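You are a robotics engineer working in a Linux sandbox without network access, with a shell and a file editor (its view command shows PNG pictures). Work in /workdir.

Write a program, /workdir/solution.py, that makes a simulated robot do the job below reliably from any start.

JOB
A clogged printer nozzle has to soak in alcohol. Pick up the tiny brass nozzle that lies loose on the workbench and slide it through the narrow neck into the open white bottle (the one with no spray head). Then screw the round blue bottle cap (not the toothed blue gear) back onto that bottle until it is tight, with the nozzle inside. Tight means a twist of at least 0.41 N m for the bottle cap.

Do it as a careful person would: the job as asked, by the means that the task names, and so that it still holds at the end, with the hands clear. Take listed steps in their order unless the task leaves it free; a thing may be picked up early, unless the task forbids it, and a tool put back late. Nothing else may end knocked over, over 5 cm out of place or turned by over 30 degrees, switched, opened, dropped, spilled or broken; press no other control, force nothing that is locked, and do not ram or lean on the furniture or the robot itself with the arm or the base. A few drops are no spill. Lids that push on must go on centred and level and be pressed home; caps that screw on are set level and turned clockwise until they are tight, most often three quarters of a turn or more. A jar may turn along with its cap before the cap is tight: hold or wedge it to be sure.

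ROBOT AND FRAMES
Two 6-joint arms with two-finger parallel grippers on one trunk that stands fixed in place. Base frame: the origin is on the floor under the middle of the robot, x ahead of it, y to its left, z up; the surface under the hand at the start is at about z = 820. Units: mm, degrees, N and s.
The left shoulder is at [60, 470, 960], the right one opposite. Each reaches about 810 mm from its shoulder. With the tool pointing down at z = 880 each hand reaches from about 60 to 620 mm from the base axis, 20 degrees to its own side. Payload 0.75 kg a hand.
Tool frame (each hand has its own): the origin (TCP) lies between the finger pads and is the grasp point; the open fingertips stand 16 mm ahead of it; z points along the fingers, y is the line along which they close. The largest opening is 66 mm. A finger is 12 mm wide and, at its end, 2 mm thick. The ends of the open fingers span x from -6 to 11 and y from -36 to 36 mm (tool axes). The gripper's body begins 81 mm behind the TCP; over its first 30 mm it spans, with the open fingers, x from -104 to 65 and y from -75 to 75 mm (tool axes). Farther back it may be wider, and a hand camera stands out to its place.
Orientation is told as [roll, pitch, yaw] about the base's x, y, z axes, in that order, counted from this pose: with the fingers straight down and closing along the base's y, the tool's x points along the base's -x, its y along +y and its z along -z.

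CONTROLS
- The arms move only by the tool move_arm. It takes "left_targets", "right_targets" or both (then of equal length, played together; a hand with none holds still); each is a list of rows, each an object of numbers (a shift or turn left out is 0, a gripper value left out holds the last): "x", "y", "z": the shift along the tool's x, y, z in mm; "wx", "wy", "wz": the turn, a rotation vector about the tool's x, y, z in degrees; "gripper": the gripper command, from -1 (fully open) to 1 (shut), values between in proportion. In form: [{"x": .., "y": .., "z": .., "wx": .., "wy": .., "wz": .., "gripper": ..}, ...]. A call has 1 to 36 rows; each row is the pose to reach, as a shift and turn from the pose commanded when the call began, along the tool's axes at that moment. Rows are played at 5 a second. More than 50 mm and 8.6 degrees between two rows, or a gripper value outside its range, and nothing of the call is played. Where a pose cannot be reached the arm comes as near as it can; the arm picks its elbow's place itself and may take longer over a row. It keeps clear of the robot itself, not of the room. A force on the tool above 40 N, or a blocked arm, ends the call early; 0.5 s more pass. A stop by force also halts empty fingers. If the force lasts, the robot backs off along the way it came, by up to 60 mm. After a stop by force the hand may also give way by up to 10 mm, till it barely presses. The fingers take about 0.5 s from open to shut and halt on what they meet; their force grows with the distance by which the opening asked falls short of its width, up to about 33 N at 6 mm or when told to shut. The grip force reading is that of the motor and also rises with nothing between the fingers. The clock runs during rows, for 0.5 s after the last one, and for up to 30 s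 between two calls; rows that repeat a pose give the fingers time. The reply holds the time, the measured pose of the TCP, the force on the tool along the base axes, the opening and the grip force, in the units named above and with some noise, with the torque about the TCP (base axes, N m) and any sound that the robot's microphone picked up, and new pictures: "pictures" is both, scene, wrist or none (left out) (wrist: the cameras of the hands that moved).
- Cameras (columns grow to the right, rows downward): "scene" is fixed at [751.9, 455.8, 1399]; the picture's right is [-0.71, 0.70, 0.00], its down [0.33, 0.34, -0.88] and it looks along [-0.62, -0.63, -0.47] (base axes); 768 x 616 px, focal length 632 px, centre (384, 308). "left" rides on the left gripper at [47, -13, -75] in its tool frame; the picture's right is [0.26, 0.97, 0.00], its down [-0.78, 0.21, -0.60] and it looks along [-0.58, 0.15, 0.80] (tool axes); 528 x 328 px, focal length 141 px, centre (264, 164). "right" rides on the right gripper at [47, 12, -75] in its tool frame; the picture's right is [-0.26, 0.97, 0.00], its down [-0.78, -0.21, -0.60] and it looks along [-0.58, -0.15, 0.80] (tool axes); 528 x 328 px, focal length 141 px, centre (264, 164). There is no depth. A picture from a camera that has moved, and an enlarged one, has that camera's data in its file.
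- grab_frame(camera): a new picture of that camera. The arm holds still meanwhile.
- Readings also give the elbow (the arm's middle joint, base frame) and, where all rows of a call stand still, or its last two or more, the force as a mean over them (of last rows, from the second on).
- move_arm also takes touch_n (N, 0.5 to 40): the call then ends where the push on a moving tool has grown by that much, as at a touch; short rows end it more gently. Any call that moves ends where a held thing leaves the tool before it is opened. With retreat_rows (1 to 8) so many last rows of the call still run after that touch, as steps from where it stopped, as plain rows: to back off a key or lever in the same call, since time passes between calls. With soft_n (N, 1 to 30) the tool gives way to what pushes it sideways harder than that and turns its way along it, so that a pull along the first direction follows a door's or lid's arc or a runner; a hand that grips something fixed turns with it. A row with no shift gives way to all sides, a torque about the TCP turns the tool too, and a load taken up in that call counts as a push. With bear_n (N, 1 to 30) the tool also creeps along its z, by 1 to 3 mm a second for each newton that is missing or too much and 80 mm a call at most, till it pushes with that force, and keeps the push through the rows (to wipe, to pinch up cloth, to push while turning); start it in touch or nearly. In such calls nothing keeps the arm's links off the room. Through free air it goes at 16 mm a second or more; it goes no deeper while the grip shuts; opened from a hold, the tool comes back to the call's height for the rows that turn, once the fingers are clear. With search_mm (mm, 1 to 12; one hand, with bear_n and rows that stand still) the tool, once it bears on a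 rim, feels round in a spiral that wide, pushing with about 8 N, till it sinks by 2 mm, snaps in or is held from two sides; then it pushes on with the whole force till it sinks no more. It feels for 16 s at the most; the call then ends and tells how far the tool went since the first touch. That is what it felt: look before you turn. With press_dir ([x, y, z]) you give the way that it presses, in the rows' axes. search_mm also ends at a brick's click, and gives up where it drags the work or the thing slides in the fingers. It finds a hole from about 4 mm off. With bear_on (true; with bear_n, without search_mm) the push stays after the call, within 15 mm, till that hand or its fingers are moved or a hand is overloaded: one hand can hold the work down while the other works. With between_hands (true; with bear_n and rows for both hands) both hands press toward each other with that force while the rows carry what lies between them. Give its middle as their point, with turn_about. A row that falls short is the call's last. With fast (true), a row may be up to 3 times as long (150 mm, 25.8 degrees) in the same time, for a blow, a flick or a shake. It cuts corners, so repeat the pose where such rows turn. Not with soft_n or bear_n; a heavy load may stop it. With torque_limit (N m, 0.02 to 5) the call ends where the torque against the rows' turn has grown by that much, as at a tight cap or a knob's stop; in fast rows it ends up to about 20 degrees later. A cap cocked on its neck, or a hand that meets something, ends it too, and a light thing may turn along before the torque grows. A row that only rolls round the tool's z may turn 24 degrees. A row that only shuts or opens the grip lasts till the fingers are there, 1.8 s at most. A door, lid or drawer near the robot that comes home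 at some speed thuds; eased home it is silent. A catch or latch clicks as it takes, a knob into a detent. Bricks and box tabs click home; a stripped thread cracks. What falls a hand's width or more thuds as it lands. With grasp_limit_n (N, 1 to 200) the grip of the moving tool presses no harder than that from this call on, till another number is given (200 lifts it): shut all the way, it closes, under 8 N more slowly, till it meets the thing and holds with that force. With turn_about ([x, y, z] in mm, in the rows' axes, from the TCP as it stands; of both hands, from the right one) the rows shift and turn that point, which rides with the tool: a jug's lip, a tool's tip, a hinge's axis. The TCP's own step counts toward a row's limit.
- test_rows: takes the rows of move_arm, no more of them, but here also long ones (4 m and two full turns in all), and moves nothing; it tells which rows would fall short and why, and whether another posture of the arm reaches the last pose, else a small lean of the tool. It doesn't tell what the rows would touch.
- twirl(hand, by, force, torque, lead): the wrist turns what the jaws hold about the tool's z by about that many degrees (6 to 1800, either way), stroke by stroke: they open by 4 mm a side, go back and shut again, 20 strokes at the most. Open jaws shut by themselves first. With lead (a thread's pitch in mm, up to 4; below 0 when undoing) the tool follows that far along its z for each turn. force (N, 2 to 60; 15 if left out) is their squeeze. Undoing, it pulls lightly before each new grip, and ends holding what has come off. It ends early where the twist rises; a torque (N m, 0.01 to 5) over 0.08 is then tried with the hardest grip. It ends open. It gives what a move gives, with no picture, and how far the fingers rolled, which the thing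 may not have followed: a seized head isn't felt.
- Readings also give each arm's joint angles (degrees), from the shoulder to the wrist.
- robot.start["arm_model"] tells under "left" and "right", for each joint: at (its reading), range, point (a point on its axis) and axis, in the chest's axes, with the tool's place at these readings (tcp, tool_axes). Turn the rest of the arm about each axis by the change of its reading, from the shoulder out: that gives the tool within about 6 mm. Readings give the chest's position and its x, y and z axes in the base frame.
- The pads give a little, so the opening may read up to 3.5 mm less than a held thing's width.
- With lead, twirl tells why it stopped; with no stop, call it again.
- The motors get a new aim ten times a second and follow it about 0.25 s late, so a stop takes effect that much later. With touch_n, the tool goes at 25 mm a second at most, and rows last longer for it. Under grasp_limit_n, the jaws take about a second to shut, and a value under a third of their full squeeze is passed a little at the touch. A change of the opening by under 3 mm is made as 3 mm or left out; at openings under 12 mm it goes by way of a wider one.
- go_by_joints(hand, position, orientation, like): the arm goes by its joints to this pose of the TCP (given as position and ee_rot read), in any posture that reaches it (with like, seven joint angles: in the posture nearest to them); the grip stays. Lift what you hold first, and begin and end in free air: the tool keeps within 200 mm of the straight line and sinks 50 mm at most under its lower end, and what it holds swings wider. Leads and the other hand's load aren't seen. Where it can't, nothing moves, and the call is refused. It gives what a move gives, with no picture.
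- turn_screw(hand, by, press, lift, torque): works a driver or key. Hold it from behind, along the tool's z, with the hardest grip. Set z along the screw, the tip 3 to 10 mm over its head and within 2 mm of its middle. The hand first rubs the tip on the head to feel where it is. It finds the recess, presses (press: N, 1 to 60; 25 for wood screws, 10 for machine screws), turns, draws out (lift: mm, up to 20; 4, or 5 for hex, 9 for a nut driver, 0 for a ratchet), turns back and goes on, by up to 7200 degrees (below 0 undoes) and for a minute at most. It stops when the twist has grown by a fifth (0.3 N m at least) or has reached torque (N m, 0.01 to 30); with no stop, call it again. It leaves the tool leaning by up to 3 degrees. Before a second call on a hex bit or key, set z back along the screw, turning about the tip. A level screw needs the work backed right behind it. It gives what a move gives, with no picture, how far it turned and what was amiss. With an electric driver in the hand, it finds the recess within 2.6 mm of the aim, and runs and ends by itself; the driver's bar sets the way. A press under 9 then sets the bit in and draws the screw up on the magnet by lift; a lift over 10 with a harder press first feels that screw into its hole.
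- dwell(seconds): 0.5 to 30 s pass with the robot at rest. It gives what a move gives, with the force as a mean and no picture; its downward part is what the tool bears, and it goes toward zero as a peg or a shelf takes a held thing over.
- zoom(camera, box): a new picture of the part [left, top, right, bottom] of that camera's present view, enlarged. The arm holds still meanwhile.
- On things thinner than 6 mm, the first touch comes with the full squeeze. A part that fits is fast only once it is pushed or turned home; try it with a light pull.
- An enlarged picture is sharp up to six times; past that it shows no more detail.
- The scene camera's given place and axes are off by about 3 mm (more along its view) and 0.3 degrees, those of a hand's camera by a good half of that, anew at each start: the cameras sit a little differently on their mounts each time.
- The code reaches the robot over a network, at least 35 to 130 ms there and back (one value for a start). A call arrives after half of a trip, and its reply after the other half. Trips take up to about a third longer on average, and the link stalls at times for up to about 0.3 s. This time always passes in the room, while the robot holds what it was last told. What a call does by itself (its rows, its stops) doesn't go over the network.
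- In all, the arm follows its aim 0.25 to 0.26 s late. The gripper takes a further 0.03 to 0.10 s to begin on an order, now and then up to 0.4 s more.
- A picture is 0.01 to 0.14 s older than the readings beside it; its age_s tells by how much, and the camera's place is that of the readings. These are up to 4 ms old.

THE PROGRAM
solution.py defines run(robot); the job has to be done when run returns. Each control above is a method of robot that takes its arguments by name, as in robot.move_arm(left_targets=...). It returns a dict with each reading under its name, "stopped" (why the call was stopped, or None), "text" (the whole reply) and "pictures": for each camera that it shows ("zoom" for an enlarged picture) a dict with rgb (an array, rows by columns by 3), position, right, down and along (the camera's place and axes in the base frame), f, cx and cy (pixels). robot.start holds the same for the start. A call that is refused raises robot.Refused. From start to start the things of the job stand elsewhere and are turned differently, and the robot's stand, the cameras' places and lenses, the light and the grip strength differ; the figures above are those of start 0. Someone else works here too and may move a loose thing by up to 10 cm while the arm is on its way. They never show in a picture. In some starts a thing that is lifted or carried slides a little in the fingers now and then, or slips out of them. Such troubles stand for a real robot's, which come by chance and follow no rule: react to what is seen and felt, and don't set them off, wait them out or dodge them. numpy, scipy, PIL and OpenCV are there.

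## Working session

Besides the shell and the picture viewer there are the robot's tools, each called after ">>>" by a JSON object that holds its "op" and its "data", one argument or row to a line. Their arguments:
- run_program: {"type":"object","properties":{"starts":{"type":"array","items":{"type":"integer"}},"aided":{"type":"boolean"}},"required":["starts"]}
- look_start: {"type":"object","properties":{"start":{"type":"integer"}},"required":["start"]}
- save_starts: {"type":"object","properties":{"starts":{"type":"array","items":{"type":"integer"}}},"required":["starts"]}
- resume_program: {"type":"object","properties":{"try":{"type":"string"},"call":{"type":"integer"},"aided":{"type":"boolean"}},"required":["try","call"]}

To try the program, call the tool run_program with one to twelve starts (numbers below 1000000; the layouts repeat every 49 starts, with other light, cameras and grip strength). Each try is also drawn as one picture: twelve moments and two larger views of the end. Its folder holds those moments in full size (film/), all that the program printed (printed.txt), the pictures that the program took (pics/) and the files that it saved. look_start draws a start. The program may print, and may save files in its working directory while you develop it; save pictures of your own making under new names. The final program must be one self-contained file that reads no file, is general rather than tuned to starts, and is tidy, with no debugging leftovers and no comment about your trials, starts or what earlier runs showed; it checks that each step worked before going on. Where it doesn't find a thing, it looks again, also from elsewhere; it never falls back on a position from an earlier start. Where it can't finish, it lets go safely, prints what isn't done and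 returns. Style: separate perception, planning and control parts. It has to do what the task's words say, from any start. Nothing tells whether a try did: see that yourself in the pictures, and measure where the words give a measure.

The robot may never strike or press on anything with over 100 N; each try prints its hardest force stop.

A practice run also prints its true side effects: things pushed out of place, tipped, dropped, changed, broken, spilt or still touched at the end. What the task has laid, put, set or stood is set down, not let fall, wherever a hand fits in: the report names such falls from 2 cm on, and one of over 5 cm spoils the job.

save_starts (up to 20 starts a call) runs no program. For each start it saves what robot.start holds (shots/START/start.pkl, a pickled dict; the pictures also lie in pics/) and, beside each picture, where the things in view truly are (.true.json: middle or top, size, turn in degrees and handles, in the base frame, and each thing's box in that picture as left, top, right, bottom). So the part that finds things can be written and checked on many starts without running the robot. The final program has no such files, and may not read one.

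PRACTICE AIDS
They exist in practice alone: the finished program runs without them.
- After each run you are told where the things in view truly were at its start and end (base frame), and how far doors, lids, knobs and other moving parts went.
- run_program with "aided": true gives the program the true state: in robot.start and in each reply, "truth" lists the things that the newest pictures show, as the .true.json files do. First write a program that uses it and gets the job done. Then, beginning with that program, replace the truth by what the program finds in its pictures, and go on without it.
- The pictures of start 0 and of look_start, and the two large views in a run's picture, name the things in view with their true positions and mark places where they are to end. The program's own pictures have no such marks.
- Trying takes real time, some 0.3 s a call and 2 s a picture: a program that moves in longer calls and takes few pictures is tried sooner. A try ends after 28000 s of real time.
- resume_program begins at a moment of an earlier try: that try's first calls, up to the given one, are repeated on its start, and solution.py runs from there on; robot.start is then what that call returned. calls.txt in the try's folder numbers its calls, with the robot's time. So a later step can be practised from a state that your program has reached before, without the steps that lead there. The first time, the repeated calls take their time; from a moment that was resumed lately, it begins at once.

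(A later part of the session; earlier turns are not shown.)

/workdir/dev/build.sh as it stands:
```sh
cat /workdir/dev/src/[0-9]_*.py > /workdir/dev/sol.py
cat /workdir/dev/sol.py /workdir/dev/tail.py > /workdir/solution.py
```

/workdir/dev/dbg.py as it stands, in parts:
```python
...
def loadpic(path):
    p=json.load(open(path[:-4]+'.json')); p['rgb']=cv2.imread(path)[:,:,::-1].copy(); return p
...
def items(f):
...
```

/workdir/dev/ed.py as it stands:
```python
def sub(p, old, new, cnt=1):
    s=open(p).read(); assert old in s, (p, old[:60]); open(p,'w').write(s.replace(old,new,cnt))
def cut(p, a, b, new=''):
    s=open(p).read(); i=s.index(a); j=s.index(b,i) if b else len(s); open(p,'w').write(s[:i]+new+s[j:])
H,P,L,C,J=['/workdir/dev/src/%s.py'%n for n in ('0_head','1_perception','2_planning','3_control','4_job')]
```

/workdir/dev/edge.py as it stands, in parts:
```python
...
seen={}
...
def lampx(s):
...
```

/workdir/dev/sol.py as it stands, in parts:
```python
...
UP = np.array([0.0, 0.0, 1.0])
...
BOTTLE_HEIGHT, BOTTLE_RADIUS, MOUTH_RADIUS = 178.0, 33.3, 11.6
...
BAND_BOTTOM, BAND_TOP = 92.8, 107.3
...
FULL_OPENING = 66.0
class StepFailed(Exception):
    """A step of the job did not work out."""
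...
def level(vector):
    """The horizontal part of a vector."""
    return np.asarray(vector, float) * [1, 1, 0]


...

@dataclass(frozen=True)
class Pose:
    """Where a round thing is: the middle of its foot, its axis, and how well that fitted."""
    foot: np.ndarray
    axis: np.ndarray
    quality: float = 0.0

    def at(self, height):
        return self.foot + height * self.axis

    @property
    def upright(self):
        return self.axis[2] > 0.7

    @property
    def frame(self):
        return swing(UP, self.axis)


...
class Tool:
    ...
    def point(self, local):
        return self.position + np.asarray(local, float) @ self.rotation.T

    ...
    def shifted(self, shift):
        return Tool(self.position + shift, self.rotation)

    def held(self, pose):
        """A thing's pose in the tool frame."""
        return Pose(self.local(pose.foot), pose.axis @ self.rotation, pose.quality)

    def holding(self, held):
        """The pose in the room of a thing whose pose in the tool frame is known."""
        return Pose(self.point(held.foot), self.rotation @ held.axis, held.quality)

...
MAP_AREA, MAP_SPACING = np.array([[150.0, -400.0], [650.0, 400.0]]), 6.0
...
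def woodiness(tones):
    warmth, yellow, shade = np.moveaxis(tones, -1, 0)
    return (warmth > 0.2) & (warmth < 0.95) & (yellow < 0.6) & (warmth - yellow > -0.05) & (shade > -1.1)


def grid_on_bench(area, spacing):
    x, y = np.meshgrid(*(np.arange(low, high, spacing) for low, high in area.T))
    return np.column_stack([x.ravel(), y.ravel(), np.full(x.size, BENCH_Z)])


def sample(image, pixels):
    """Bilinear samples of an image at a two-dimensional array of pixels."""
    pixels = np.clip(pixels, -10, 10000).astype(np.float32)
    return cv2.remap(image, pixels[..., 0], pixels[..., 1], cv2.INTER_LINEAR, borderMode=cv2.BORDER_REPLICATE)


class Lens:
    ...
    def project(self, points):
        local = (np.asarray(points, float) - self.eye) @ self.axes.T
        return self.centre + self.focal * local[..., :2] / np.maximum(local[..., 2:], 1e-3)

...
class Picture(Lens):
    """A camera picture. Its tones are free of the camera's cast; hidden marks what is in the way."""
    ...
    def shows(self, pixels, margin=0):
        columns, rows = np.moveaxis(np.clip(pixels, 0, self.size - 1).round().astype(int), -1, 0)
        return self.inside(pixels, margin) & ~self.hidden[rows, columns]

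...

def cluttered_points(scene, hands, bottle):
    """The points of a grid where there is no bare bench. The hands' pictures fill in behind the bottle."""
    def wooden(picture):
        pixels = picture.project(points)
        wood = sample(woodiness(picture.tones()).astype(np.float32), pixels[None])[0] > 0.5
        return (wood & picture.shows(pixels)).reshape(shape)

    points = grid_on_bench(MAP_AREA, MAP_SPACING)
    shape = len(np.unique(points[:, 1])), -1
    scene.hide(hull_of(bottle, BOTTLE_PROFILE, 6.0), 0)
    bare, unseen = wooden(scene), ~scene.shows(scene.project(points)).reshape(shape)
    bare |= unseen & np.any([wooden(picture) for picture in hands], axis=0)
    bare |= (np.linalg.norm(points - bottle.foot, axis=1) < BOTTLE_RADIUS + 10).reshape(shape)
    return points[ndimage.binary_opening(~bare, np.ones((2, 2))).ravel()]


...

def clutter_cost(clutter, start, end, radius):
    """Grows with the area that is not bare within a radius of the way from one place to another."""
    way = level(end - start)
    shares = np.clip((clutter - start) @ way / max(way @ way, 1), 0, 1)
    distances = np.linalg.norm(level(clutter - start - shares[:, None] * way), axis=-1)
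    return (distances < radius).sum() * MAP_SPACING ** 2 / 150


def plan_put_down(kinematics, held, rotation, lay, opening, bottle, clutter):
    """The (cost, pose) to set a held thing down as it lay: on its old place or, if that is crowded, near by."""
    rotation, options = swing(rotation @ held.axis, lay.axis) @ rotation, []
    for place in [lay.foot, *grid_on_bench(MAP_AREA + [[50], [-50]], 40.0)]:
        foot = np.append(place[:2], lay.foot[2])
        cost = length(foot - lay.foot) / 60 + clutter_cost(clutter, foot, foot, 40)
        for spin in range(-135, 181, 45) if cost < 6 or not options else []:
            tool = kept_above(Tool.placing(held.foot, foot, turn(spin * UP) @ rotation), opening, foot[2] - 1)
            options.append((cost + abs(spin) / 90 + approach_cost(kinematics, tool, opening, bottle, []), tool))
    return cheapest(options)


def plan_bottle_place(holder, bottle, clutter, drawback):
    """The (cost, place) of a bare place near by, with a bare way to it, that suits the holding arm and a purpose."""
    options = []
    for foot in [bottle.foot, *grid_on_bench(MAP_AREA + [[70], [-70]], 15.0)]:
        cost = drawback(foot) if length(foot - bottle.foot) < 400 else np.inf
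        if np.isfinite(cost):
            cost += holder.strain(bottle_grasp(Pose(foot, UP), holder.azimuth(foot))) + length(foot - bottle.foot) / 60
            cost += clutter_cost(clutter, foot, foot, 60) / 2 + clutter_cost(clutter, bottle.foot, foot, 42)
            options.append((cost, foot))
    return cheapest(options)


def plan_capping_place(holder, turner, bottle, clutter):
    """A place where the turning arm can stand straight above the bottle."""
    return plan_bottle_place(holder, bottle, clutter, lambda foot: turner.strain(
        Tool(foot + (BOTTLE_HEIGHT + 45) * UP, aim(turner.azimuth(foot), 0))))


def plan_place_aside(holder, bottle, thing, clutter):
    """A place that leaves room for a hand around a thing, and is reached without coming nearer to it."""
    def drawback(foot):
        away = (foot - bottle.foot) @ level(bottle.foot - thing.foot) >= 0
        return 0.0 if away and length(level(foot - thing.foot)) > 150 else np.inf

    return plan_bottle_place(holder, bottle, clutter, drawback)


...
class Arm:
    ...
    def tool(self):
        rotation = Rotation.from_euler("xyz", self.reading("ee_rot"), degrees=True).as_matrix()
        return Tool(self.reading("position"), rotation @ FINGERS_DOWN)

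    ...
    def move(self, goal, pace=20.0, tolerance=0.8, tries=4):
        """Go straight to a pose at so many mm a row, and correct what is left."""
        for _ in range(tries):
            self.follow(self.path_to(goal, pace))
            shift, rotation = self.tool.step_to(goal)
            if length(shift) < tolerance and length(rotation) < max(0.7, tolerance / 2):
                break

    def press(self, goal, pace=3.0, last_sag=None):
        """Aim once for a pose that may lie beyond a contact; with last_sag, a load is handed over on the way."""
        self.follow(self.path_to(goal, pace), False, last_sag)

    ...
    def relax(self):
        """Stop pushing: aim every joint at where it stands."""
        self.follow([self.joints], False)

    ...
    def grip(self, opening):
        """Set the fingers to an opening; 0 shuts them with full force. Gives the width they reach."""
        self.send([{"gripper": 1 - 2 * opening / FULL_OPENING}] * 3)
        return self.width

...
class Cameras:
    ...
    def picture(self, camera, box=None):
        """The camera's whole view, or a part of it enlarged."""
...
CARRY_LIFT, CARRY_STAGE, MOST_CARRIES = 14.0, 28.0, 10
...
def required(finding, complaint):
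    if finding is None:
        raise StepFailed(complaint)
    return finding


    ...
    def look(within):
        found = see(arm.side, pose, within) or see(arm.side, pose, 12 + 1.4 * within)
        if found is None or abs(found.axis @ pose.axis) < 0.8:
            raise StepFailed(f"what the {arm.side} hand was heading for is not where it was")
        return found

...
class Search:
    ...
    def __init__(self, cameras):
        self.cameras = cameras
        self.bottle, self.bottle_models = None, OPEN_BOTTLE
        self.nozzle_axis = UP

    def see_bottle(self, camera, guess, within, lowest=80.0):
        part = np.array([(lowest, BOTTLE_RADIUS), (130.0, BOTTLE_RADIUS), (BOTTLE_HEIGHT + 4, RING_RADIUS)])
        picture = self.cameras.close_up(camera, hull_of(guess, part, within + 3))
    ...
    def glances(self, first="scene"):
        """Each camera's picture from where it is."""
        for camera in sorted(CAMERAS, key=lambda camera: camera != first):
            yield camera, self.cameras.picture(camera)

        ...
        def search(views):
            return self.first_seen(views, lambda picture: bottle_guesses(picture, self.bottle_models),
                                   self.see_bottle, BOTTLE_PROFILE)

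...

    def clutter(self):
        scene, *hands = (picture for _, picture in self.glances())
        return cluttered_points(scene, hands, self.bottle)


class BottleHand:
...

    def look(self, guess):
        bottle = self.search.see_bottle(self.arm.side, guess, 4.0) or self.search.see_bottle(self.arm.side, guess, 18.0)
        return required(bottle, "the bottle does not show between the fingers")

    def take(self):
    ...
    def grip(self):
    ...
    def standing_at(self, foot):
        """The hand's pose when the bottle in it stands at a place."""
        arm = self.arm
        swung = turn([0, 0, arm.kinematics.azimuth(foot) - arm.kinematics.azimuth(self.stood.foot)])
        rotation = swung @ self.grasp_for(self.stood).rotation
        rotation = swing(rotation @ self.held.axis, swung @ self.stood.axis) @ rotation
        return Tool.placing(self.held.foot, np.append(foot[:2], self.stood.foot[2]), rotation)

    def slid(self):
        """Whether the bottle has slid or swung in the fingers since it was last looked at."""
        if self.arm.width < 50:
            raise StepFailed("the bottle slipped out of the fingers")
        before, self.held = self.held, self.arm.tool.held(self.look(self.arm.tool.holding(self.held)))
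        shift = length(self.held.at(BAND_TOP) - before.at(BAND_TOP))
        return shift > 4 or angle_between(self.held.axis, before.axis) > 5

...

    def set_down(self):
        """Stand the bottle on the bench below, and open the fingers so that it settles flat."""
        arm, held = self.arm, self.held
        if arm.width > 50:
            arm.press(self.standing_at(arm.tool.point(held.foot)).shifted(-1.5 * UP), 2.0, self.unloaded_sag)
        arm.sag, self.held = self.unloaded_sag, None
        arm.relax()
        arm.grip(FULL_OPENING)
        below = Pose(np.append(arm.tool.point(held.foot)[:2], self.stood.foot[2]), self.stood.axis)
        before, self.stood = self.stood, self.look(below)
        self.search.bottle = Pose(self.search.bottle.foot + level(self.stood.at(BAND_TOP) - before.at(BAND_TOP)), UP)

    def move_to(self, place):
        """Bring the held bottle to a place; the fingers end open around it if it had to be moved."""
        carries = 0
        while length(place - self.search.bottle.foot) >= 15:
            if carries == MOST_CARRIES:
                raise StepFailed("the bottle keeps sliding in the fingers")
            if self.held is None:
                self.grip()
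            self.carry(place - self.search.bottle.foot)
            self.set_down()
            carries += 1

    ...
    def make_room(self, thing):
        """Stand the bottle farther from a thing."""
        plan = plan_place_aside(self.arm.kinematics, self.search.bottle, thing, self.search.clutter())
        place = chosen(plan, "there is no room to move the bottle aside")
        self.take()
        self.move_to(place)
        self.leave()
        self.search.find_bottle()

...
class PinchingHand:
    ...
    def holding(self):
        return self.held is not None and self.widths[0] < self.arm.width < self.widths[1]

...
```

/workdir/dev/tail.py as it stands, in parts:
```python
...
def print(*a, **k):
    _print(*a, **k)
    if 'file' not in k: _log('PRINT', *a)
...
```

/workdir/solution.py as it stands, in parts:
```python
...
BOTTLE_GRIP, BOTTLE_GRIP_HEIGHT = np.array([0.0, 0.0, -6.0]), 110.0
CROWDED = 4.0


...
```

```bash
cd /workdir/dev && python - <<'E'
from ed import *
sub(P,'''def cluttered_points(scene, hands, bottle):
''','''def front_edge_in(picture):
    """The x from which on the bench's light top shows; the floor and the bench's front are darker."""
    points = grid_on_bench(np.array([[150.0, -300.0], [500.0, 300.0]]), 5.0)
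    pixels = picture.project(points)
    tones = sample(picture.tones(), pixels[None])[0]
    votes = ((woodiness(tones) & (tones[:, 2] > -0.33)) - 0.3) * picture.shows(pixels)
    return max(np.unique(points[:, 0]), key=lambda x: votes[points[:, 0] >= x].sum())


def front_edge(scene, hands):
    """The x of the bench's front edge. The hands' cameras tell it less well, but nothing blocks their view of it."""
    bounds = [front_edge_in(picture) for picture in hands]
    return float(np.clip(front_edge_in(scene), min(bounds) - 20, max(bounds) + 20))


def cluttered_points(scene, hands, bottle, front):
''')
sub(P,'''    bare |= (np.linalg.norm(points - bottle.foot, axis=1) < BOTTLE_RADIUS + 10).reshape(shape)
''','''    bare |= (np.linalg.norm(points - bottle.foot, axis=1) < BOTTLE_RADIUS + 10).reshape(shape)
    bare &= (points[:, 0] > front).reshape(shape)
''')
sub(L,'''def clutter_cost(clutter, start, end, radius):
    """Grows with the area that is not bare within a radius of the way from one place to another."""
    way = level(end - start)
    shares = np.clip((clutter - start) @ way / max(way @ way, 1), 0, 1)
    distances = np.linalg.norm(level(clutter - start - shares[:, None] * way), axis=-1)
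    return (distances < radius).sum() * MAP_SPACING ** 2 / 150
''','''@dataclass(frozen=True)
class BenchMap:
    """The x of the bench's front edge, and the points of a grid where there is no bare bench."""
    front: float
    clutter: np.ndarray

    def places(self, spacing):
        """Places to stand something, well back from the edge."""
        return grid_on_bench(np.array([[self.front + 45, -330.0], [580.0, 330.0]]), spacing)

    def cost(self, start, end, radius):
        """Grows with the area that is not bare within a radius of the way from one place to another."""
        way = level(end - start)
        shares = np.clip((self.clutter - start) @ way / max(way @ way, 1), 0, 1)
        distances = np.linalg.norm(level(self.clutter - start - shares[:, None] * way), axis=-1)
        return (distances < radius).sum() * MAP_SPACING ** 2 / 150
''')
s=open(L).read()
s=s.replace("opening, bottle, clutter):","opening, bottle, bench):").replace("*grid_on_bench(MAP_AREA + [[50], [-50]], 40.0)]","*bench.places(40.0)]").replace("*grid_on_bench(MAP_AREA + [[70], [-70]], 15.0)]","*bench.places(15.0)]")
s=s.replace("clutter_cost(clutter, ","bench.cost(").replace("bottle, clutter, drawback","bottle, bench, drawback").replace("turner, bottle, clutter)","turner, bottle, bench)").replace("bottle, clutter, lambda","bottle, bench, lambda").replace("thing, clutter)","thing, bench)")
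open(L,'w').write(s)
sub(J,'''        self.nozzle_axis = UP

    def see_bottle''','''        self.nozzle_axis = UP
        self.front = front_edge(cameras.first["scene"], [cameras.first[side] for side in cameras.arms])

    def see_bottle''')
sub(J,'''    def clutter(self):
        scene, *hands = (picture for _, picture in self.glances())
        return cluttered_points(scene, hands, self.bottle)
''','''    def bench(self):
        scene, *hands = (picture for _, picture in self.glances())
        return BenchMap(self.front, cluttered_points(scene, hands, self.bottle, self.front))
''')
s=open(J).read().replace("search.clutter()","search.bench()"); open(J,'w').write(s)
sub(J,'''    def look(self, guess):
        bottle = self.search.see_bottle(self.arm.side, guess, 4.0) or self.search.see_bottle(self.arm.side, guess, 18.0)
        return required(bottle, "the bottle does not show between the fingers")
''','''    def look(self, *guesses):
        looks = (self.search.see_bottle(self.arm.side, guess, within) for within in (4.0, 18.0) for guess in guesses)
        return required(next(filter(None, looks), None), "the bottle does not show between the fingers")
''')
sub(J,'''    def slid(self):
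''','''    @property
    def below(self):
        """The bottle's pose if it stood on the bench under the hand."""
        return Pose(np.append(self.arm.tool.point(self.held.foot)[:2], self.stood.foot[2]), self.stood.axis)

    def slid(self):
''')
sub(J,"self.arm.tool.held(self.look(self.arm.tool.holding(self.held)))","self.arm.tool.held(self.look(self.arm.tool.holding(self.held), self.below))")
cut(J,"    def set_down(self):","    def move_to(self, place):",'''    def lower(self):
        """Go down till the bench is felt to bear the bottle. Where it does not, take the bottle back."""
        arm, foot = self.arm, self.below.foot
        standing, loaded_sag = self.standing_at(foot), arm.sag
        for depth in (4, 9, 15):
            arm.press(standing.shifted(-depth * UP), 2.0, self.unloaded_sag)
            if arm.tool.position[2] > standing.position[2] - depth + 2.2:
                return
        arm.press(standing.shifted(CARRY_LIFT * UP), 4.0, loaded_sag)
        arm.move(self.standing_at(self.stood.foot).shifted(CARRY_LIFT * UP), pace=7.0, tries=1)
        self.search.front = max(self.search.front, min(foot[0], self.stood.foot[0] - 45))
        raise StepFailed("there was no bench under the bottle")

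    def set_down(self):
        """Stand the bottle on the bench, and open the fingers so that it settles flat."""
        arm = self.arm
        if arm.width > 50:
            self.lower()
        below, self.held, arm.sag = self.below, None, self.unloaded_sag
        arm.relax()
        arm.grip(FULL_OPENING)
        before, self.stood = self.stood, self.look(below)
        self.search.bottle = Pose(self.search.bottle.foot + level(self.stood.at(BAND_TOP) - before.at(BAND_TOP)), UP)

''')
E
grep -n "clutter" src/*.py tail.py | cut -c1-170; ./build.sh; awk 'length>120' sol.py
cat > t9.py <<'E'
from edge import *
P={s:{c:Picture(loadpic(f.replace('scene',c))) for c in ('scene','left','right')} for s,f in seen.items()}
e={s:front_edge(p['scene'],[p['left'],p['right']])-235-lampx(s) for s,p in P.items()}
v=np.array(list(e.values())); o=sorted(e,key=e.get)
print(np.percentile(v,[0,5,50,95,100]),o[:3],o[-4:],[(s,e[s]) for s in e if lampx(s)==100])
E
python t9.py 2>/dev/null
```

```text
src/1_perception.py:646:def cluttered_points(scene, hands, bottle, front):
src/2_planning.py:227:    clutter: np.ndarray
src/2_planning.py:236:        shares = np.clip((self.clutter - start) @ way / max(way @ way, 1), 0, 1)
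src/2_planning.py:237:        distances = np.linalg.norm(level(self.clutter - start - shares[:, None] * way), axis=-1)
src/4_job.py:162:        return BenchMap(self.front, cluttered_points(scene, hands, self.bottle, self.front))
tail.py:69:    cv2.circle(im, (int(a[2].foot[0] - 150), int(400 - a[2].foot[1])), 33, 128, 2); cv2.imwrite('clutter%d.png' % _S['calls'], im)
tail.py:70:_wrap(globals(), 'cluttered_points', extra=_clut)
[-5. -5.  5. 15. 40.] [3, 5, 7] [101, 115, 108, 11] [(19, 0.0), (33, 5.0), (34, 0.0), (68, 5.0), (82, 5.0), (83, 5.0), (117, 0.0)]
```

```bash
cd /workdir/dev && python - <<'E'
from ed import *
sub(J,"        self.search.front = max(self.search.front, min(foot[0], self.stood.foot[0] - 45))\n","        self.search.front += 30\n")
E
./build.sh; cat >> ../solution.py <<'E'
front_edge = lambda *a: 245.0
E
```

```text
(no output)
```

>>> {"op": "run_program", "data": {
  "starts": [117],
  "aided": true
}}

```text
start 117: the program ran to its end; ended at 1201 s after 1024 calls; force stops 0; side effects: ipa tipped; spilled 176 ml or g; ipa was pushed out of place; ipa was dropped, not set down; something was spilt; picture: runs/036_start117/film.png
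truly, at the start (base frame, mm): brass nozzle middle [387.0, 159.0, 830.0], turned 5.0 degrees; alcohol bottle middle [527.0, -26.0, 909.0], turned -72.0 degrees; test cube middle [369.0, 220.0, 830.0], turned -90.0 degrees; bottle cap middle [460.0, -120.0, 828.0], turned -90.0 degrees
truly, at the end (base frame, mm): alcohol bottle middle [390.0, -64.0, 32.0], turned -116.0 degrees; test cube middle [369.0, 220.0, 830.0], turned -90.0 degrees; bottle cap middle [452.0, -131.0, 828.0], turned -81.0 degrees; lamp head middle [644.0, -610.0, 977.0], turned to -0.0 degrees (shut 0.0, open 60.0); caliper slider middle [639.0, 481.0, 830.0], slid to -0.0 (shut 0.0, open 130.0); printed panel middle [675.0, 375.0, 830.0], turned -97.0 degrees
truly, parts that move: lamp head turns from 0 (shut) to 60 (open) degrees: -0 at the start, -0 to -0 on the way, -0 at the end; spray bottle trigger turns from 0 (shut) to 20 (open) degrees: -0 at the start, -0 to -0 on the way, -0 at the end; caliper slider slides from 0 (shut) to 130 (open) mm: -0 at the start, -0 to -0 on the way, -0 at the end; lamp neck turns from 0 (shut) to 50 (open) degrees: -0.1 at the start, -0.1 to -0.1 on the way, -0.1 at the end
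Setback: the bottle does not show between the fingers.
Setback: the bottle was not found.
Setback: the bottle was not found.
Setback: the bottle was not found.
Setback: the bottle was not found.
Setback: the bottle was not found.
Not done: the cap is not on tight.
Setback: the bottle was not found.
Setback: the bottle was not found.
Setback: the bottle was not found.
Setback: the bottle was not found.
Setback: the bottle was not found.
Setback: the bottle was not found.
Not done: the bottle is not back in its place.
```

```bash
cd /workdir/runs/036_start117 && grep -n "plan_capping" log.txt | head -2; n=$(grep -n "PRINT" log.txt | head -1 | cut -d: -f1); sed -n "$((n-32)),$((n+2))p" log.txt | cut -c1-200
```

```text
159:[161.7 c150]    = plan_capping_place (9.75, [305. -15. 820.])
[205.3 c191]        slid False Pose([113.3   0.2   4.4] [-57.1   0.1  -4.8] q0.78)
[207.4 c192]        move l to [430.4  -5.5 936.7] err [-1.4 -0.3  2.3] rot 0.4 w 61.2 q [ 52.  30. 107.  -3. -39.   6.]
[207.4 c193]         TRUE alcohol bottle [408.0, -11.0, 926.0] 0 -79.0
[207.4 c193]         TRUE bottle cap [331.0, -383.0, 1123.0] 6 -68.0
[207.4 c193]      = fit_bottle #67 hand Pose([415.7  -0.5 826.7] [ 5.4 -0.5 57. ] q0.76) moved [0.  0.1 0.1]
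[207.4 c193]        slid False Pose([113.2   0.3   4.6] [-57.1   0.1  -4.9] q0.76)
[209.5 c194]        move l to [404.4  -7.4 936.6] err [0.1 1.3 1.9] rot 0.5 w 61.2 q [ 53.  29. 111.  -3. -42.   6.]
[209.5 c195]         TRUE alcohol bottle [384.0, -11.0, 925.0] 1 -81.0
[209.5 c195]      = fit_bottle #68 hand Pose([391.   -1.7 826.1] [ 5.5  0.  57. ] q0.72) moved [-0.   0.1 -0. ]
[209.5 c195]        slid False Pose([113.2   0.2   4.6] [-57.1   0.1  -4.9] q0.72)
[211.6 c196]        move l to [378.6  -9.5 936.6] err [ 1.2 -1.8  0.4] rot 0.1 w 61.2 q [ 56.  27. 113.  -3. -42.   6.]
[211.6 c197]         TRUE alcohol bottle [359.0, -16.0, 924.0] 0 -83.0
[211.6 c197]      = fit_bottle #69 hand Pose([366.3  -5.2 824.7] [ 5.6 -0.8 57. ] q0.76) moved [-0.1 -0.2  0. ]
[211.6 c197]        slid False Pose([113.2   0.5   4.5] [-57.1  -0.   -4.8] q0.76)
[213.8 c198]        move l to [352.6 -11.4 936.6] err [-0.3 -1.   1.4] rot 0.3 w 61.2 q [ 58.  26. 117.  -3. -44.   7.]
[213.8 c199]         TRUE alcohol bottle [331.0, -17.0, 925.0] 0 -86.0
[213.8 c199]      = fit_bottle #70 hand Pose([338.7  -6.7 825.7] [ 5.8 -0.6 57. ] q0.74) moved [0.1 0.1 0. ]
[213.8 c199]        slid False Pose([113.2   0.3   4.6] [-57.1   0.1  -4.9] q0.74)
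[215.9 c200]        move l to [326.6 -13.5 936.6] err [1.9 1.5 1.8] rot 0.6 w 61.2 q [ 60.  24. 120.  -3. -45.   5.]
[215.9 c201]         TRUE alcohol bottle [308.0, -16.0, 925.0] 0 -88.0
[215.9 c201]      = fit_bottle #71 hand Pose([315.4  -4.3 825.6] [ 5.4 -1.5 57. ] q0.77) moved [-0.1 -0.2 -0.5]
[215.9 c201]        slid False Pose([113.8  -0.2   3.5] [-57.1   0.2  -4.5] q0.77)
[215.9 c201]    > set_down
[219.2 c202]        move l to [329.  -11.3 919.1] err [0.9 1.3 3.7] rot 0.4 w 61.2 q [ 60.  27. 120.  -3. -49.   6.]
[221.5 c204]         TEXT heard: thud, thud, thud
[221.5 c204]        grip l 66.0 -> 65.9 force 0.0
[221.5 c205]         TRUE alcohol bottle [392.0, -59.0, 33.0] 90 -116.0
[221.5 c205]         TRUE bottle cap [330.0, -383.0, 1123.0] 6 -68.0
[221.5 c205]      = fit_bottle #72 hand None
[221.5 c206]      = fit_bottle #73 hand None
[221.5 c206]      !! set_down the bottle does not show between the fingers
[221.5 c206]    !! screw_cap_on the bottle does not show between the fingers
[221.5 c206]  PRINT Setback: the bottle does not show between the fingers.
[221.5 c206]  > step_back
[221.5 c206]    > release
```

```bash
cd /workdir/dev && python - <<'E'
from ed import *
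sub(J,"        self.search.front += 30\n","        self.search.front = (foot[0] + self.stood.foot[0]) / 2 - EDGE_MARGIN\n")
sub(L,"self.front + 45,","self.front + EDGE_MARGIN,")
sub(L,"CROWDED = 4.0\n","CROWDED, EDGE_MARGIN = 4.0, 45.0\n")
E
./build.sh; cat >> ../solution.py <<'E'
_pcp = plan_capping_place
_first = []
def plan_capping_place(*a):
    if _first: return _pcp(*a)
    _first.append(1); return 0.0, np.array([275.0, -15.0, 820.0])
E
```

```text
(no output)
```

>>> {"op": "run_program", "data": {
  "starts": [117],
  "aided": true
}}

```text
start 117: the program ran to its end; ended at 421 s after 334 calls; force stops 0; side effects: none; picture: runs/037_start117/film.png
truly, at the start (base frame, mm): brass nozzle middle [387.0, 159.0, 830.0], turned 5.0 degrees; alcohol bottle middle [527.0, -26.0, 909.0], turned -72.0 degrees; test cube middle [369.0, 220.0, 830.0], turned -90.0 degrees; bottle cap middle [460.0, -120.0, 828.0], turned -90.0 degrees
truly, at the end (base frame, mm): alcohol bottle middle [526.0, -27.0, 909.0], turned -76.0 degrees; test cube middle [369.0, 220.0, 830.0], turned -90.0 degrees; lamp head middle [644.0, -610.0, 977.0], turned to -0.0 degrees (shut 0.0, open 60.0); bottle cap middle [526.0, -27.0, 994.0], turned -131.0 degrees; caliper slider middle [639.0, 481.0, 830.0], slid to -0.0 (shut 0.0, open 130.0); printed panel middle [675.0, 375.0, 830.0], turned -97.0 degrees
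truly, parts that move: lamp head turns from 0 (shut) to 60 (open) degrees: -0 at the start, -0 to -0 on the way, -0 at the end; spray bottle trigger turns from 0 (shut) to 20 (open) degrees: -0 at the start, -0 to -0 on the way, -0 at the end; caliper slider slides from 0 (shut) to 130 (open) mm: -0 at the start, -0 to -0 on the way, -0 at the end
Setback: there was no bench under the bottle.
The nozzle is in the bottle, and the cap is on tight.
```

```bash
cd /workdir/runs/037_start117 && grep -n -A9 "> set_down" log.txt | grep -v "fit_\|TRUE bottle cap" | cut -c1-170 | head -70; grep "plan_capping" log.txt; cd ../../dev; ./build.sh
```

```text
110:[100.8 c95]        > set_down
111-[104.7 c96]            move l to [586.    7.3 914.4] err [0.5 0.6 4.4] rot 0.6 w 61.6 q [ 41.  47.  79.  -4. -27.   8.]
112-[107.0 c98]            grip l 66.0 -> 65.9 force 0.0
113-[107.0 c99]             TRUE alcohol bottle [567.0, 0.0, 909.0] 0 -68.0
115-[107.0 c99]        > leave
116-[108.6 c100]            grip l 66.0 -> 65.9 force 0.0
117-[113.0 c101]            move l to [ 586.3    8.1 1015. ] err [ 0.5 -1.3 -7.2] rot 0.5 w 65.9 q [ 41.  38.  77.  -7. -16.  11.]
118-[114.5 c102]            move l to [ 543.1   46.9 1007.8] err [ 3.  1. -1.] rot 0.4 w 65.9 q [ 40.  28.  94.  -4. -24.   9.]
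119-[116.5 c103]            move l to [ 546.1   47.9 1095.3] err [-1.9  0.1 -1.7] rot 0.4 w 65.9 q [ 41.  20.  88. -11. -10.  16.]
--
189:[189.2 c170]    > set_down
190-[191.6 c171]        move l to [560.3   3.8 935.8] err [ 1.7 -0.7  4.5] rot 0.6 w 61.9 q [ 42.  42.  84.  -4. -29.   8.]
191-[193.9 c173]        grip l 66.0 -> 65.9 force 0.0
192-[193.9 c174]         TRUE alcohol bottle [543.0, -6.0, 909.0] 0 -74.0
194-[193.9 c174]    > grip
195-[196.4 c175]        move l to [562.7   0.2 918.7] err [-0.1  0.3 -2.8] rot 0.4 w 65.9 q [ 43.  45.  83.  -3. -29.   7.]
196-[197.8 c176]        grip l 0 -> 61.6 force 31.0
197-[197.8 c177]         TRUE alcohol bottle [542.0, -7.0, 909.0] 0 -74.0
--
245:[226.3 c202]    > set_down
246-[229.5 c203]        move l to [300.7 -13.4 912.2] err [ 0.7  0.9 -2.4] rot 0.4 w 61.6 q [ 63.  27. 122.  -3. -49.   7.]
247-[230.9 c204]        move l to [300.7 -13.4 907.2] err [-0.6  0.1 -3.2] rot 0.4 w 61.6 q [ 63.  28. 122.  -3. -50.   6.]
248-[232.2 c205]        move l to [300.7 -13.4 901.2] err [ 2.   1.5 -3.2] rot 0.7 w 61.6 q [ 62.  28. 122.  -3. -50.   6.]
249-[235.0 c206]        move l to [300.7 -13.4 930.2] err [-1.2 -0.1 -0.9] rot 0.5 w 61.6 q [ 63.  23. 122.  -4. -46.   7.]
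250-[244.4 c208]        move l to [562.7  -0.3 930.2] err [ 0.9  1.4 -0.6] rot 0.3 w 61.6 q [ 42.  43.  83.  -4. -26.   9.]
251-[244.4 c208]      !! set_down there was no bench under the bottle
252-[244.4 c208]    !! screw_cap_on there was no bench under the bottle
253-[244.4 c208]  PRINT Setback: there was no bench under the bottle.
254-[244.4 c208]  > step_back
--
257:[244.4 c208]      > set_down
258-[247.1 c209]          move l to [563.4   1.7 912.2] err [ 0.6 -0.3  4. ] rot 0.7 w 61.6 q [ 42.  45.  83.  -4. -29.   8.]
259-[249.6 c211]          grip l 66.0 -> 65.9 force 0.1
260-[249.6 c212]           TRUE alcohol bottle [544.0, -6.0, 909.0] 0 -74.0
262-[251.2 c213]        grip l 66.0 -> 65.9 force 0.0
263-[255.6 c214]        move l to [ 564.     1.3 1015. ] err [ 0.2 -1.  -9.6] rot 1.0 w 65.9 q [ 42.  35.  80.  -7. -16.  12.]
264-[257.1 c215]        move l to [ 522.    41.7 1005.4] err [ 1.3 -0.1 -4.3] rot 0.3 w 65.9 q [ 42.  26.  98.  -6. -24.  10.]
265-[259.1 c216]        move l to [ 523.3   41.6 1093.4] err [-0.7 -0.5 -0.1] rot 0.5 w 65.9 q [ 42.  18.  91. -12.  -8.  17.]
266-[265.5 c220]        move l to [ 335.8  380.3 1125. ] err [1.3 2.3 0.4] rot 1.1 w 65.9 q [ 18. -15.  94.  -1.  96.   1.]
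--
320:[306.2 c260]    > set_down
321-[309.4 c261]        move l to [439.6 -85.7 913.6] err [-1.  -0.9  3.4] rot 0.2 w 61.6 q [ 55.  42.  88.  -4. -30.   8.]
322-[311.9 c263]        grip l 66.0 -> 65.9 force 0.1
323-[311.9 c264]         TRUE alcohol bottle [418.0, -92.0, 909.0] 0 -86.0
325-[311.9 c264]    > grip
326-[313.5 c265]        move l to [439.7 -87.6 918.3] err [ 0.1 -1.  -0.4] rot 0.3 w 65.9 q [ 55.  43.  87.  -4. -31.   8.]
327-[314.9 c266]        grip l 0 -> 61.2 force 30.8
329-[316.5 c268]      move l to [440.  -88.7 915. ] err [ 0.3 -0.1  3. ] rot 0.2 w 61.2 q [ 55.  43.  87.  -4. -31.   8.]
--
419:[399.0 c322]    > set_down
420-[402.6 c323]        move l to [547.2 -20.8 914. ] err [ 0.2 -0.6  4.7] rot 0.5 w 61.2 q [ 45.  45.  82.  -5. -29.   9.]
421-[405.1 c325]        grip l 66.0 -> 65.9 force 0.2
422-[405.1 c326]         TRUE alcohol bottle [526.0, -27.0, 909.0] 0 -76.0
425-[405.1 c326]    > leave
426-[406.6 c327]        grip l 66.0 -> 65.9 force 0.0
427-[411.0 c328]        move l to [ 547.6  -21.5 1015. ] err [-0.4  0.1 -7.2] rot 1.0 w 65.9 q [ 45.  36.  79.  -8. -16.  13.]
428-[412.5 c329]        move l to [ 506.7   21.7 1007.8] err [ 0.8  1.1 -3. ] rot 0.5 w 65.9 q [ 44.  26.  97.  -8. -23.  12.]
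[265.5 c225]    = plan_capping_place (25.91, [418.2 -90.  820. ])
```

```bash
cd /workdir/dev && python - <<'E'
from ed import *
cut(L,'''        """Places to stand something, well back''','''    def cost(self''','''        """Places to stand something: well back from the edge, but before the tools that line the back."""
        return grid_on_bench(np.array([[self.front + EDGE_MARGIN, -330.0], [self.front + 250, 330.0]]), spacing)

''')
E
./build.sh
```

```text
(no output)
```

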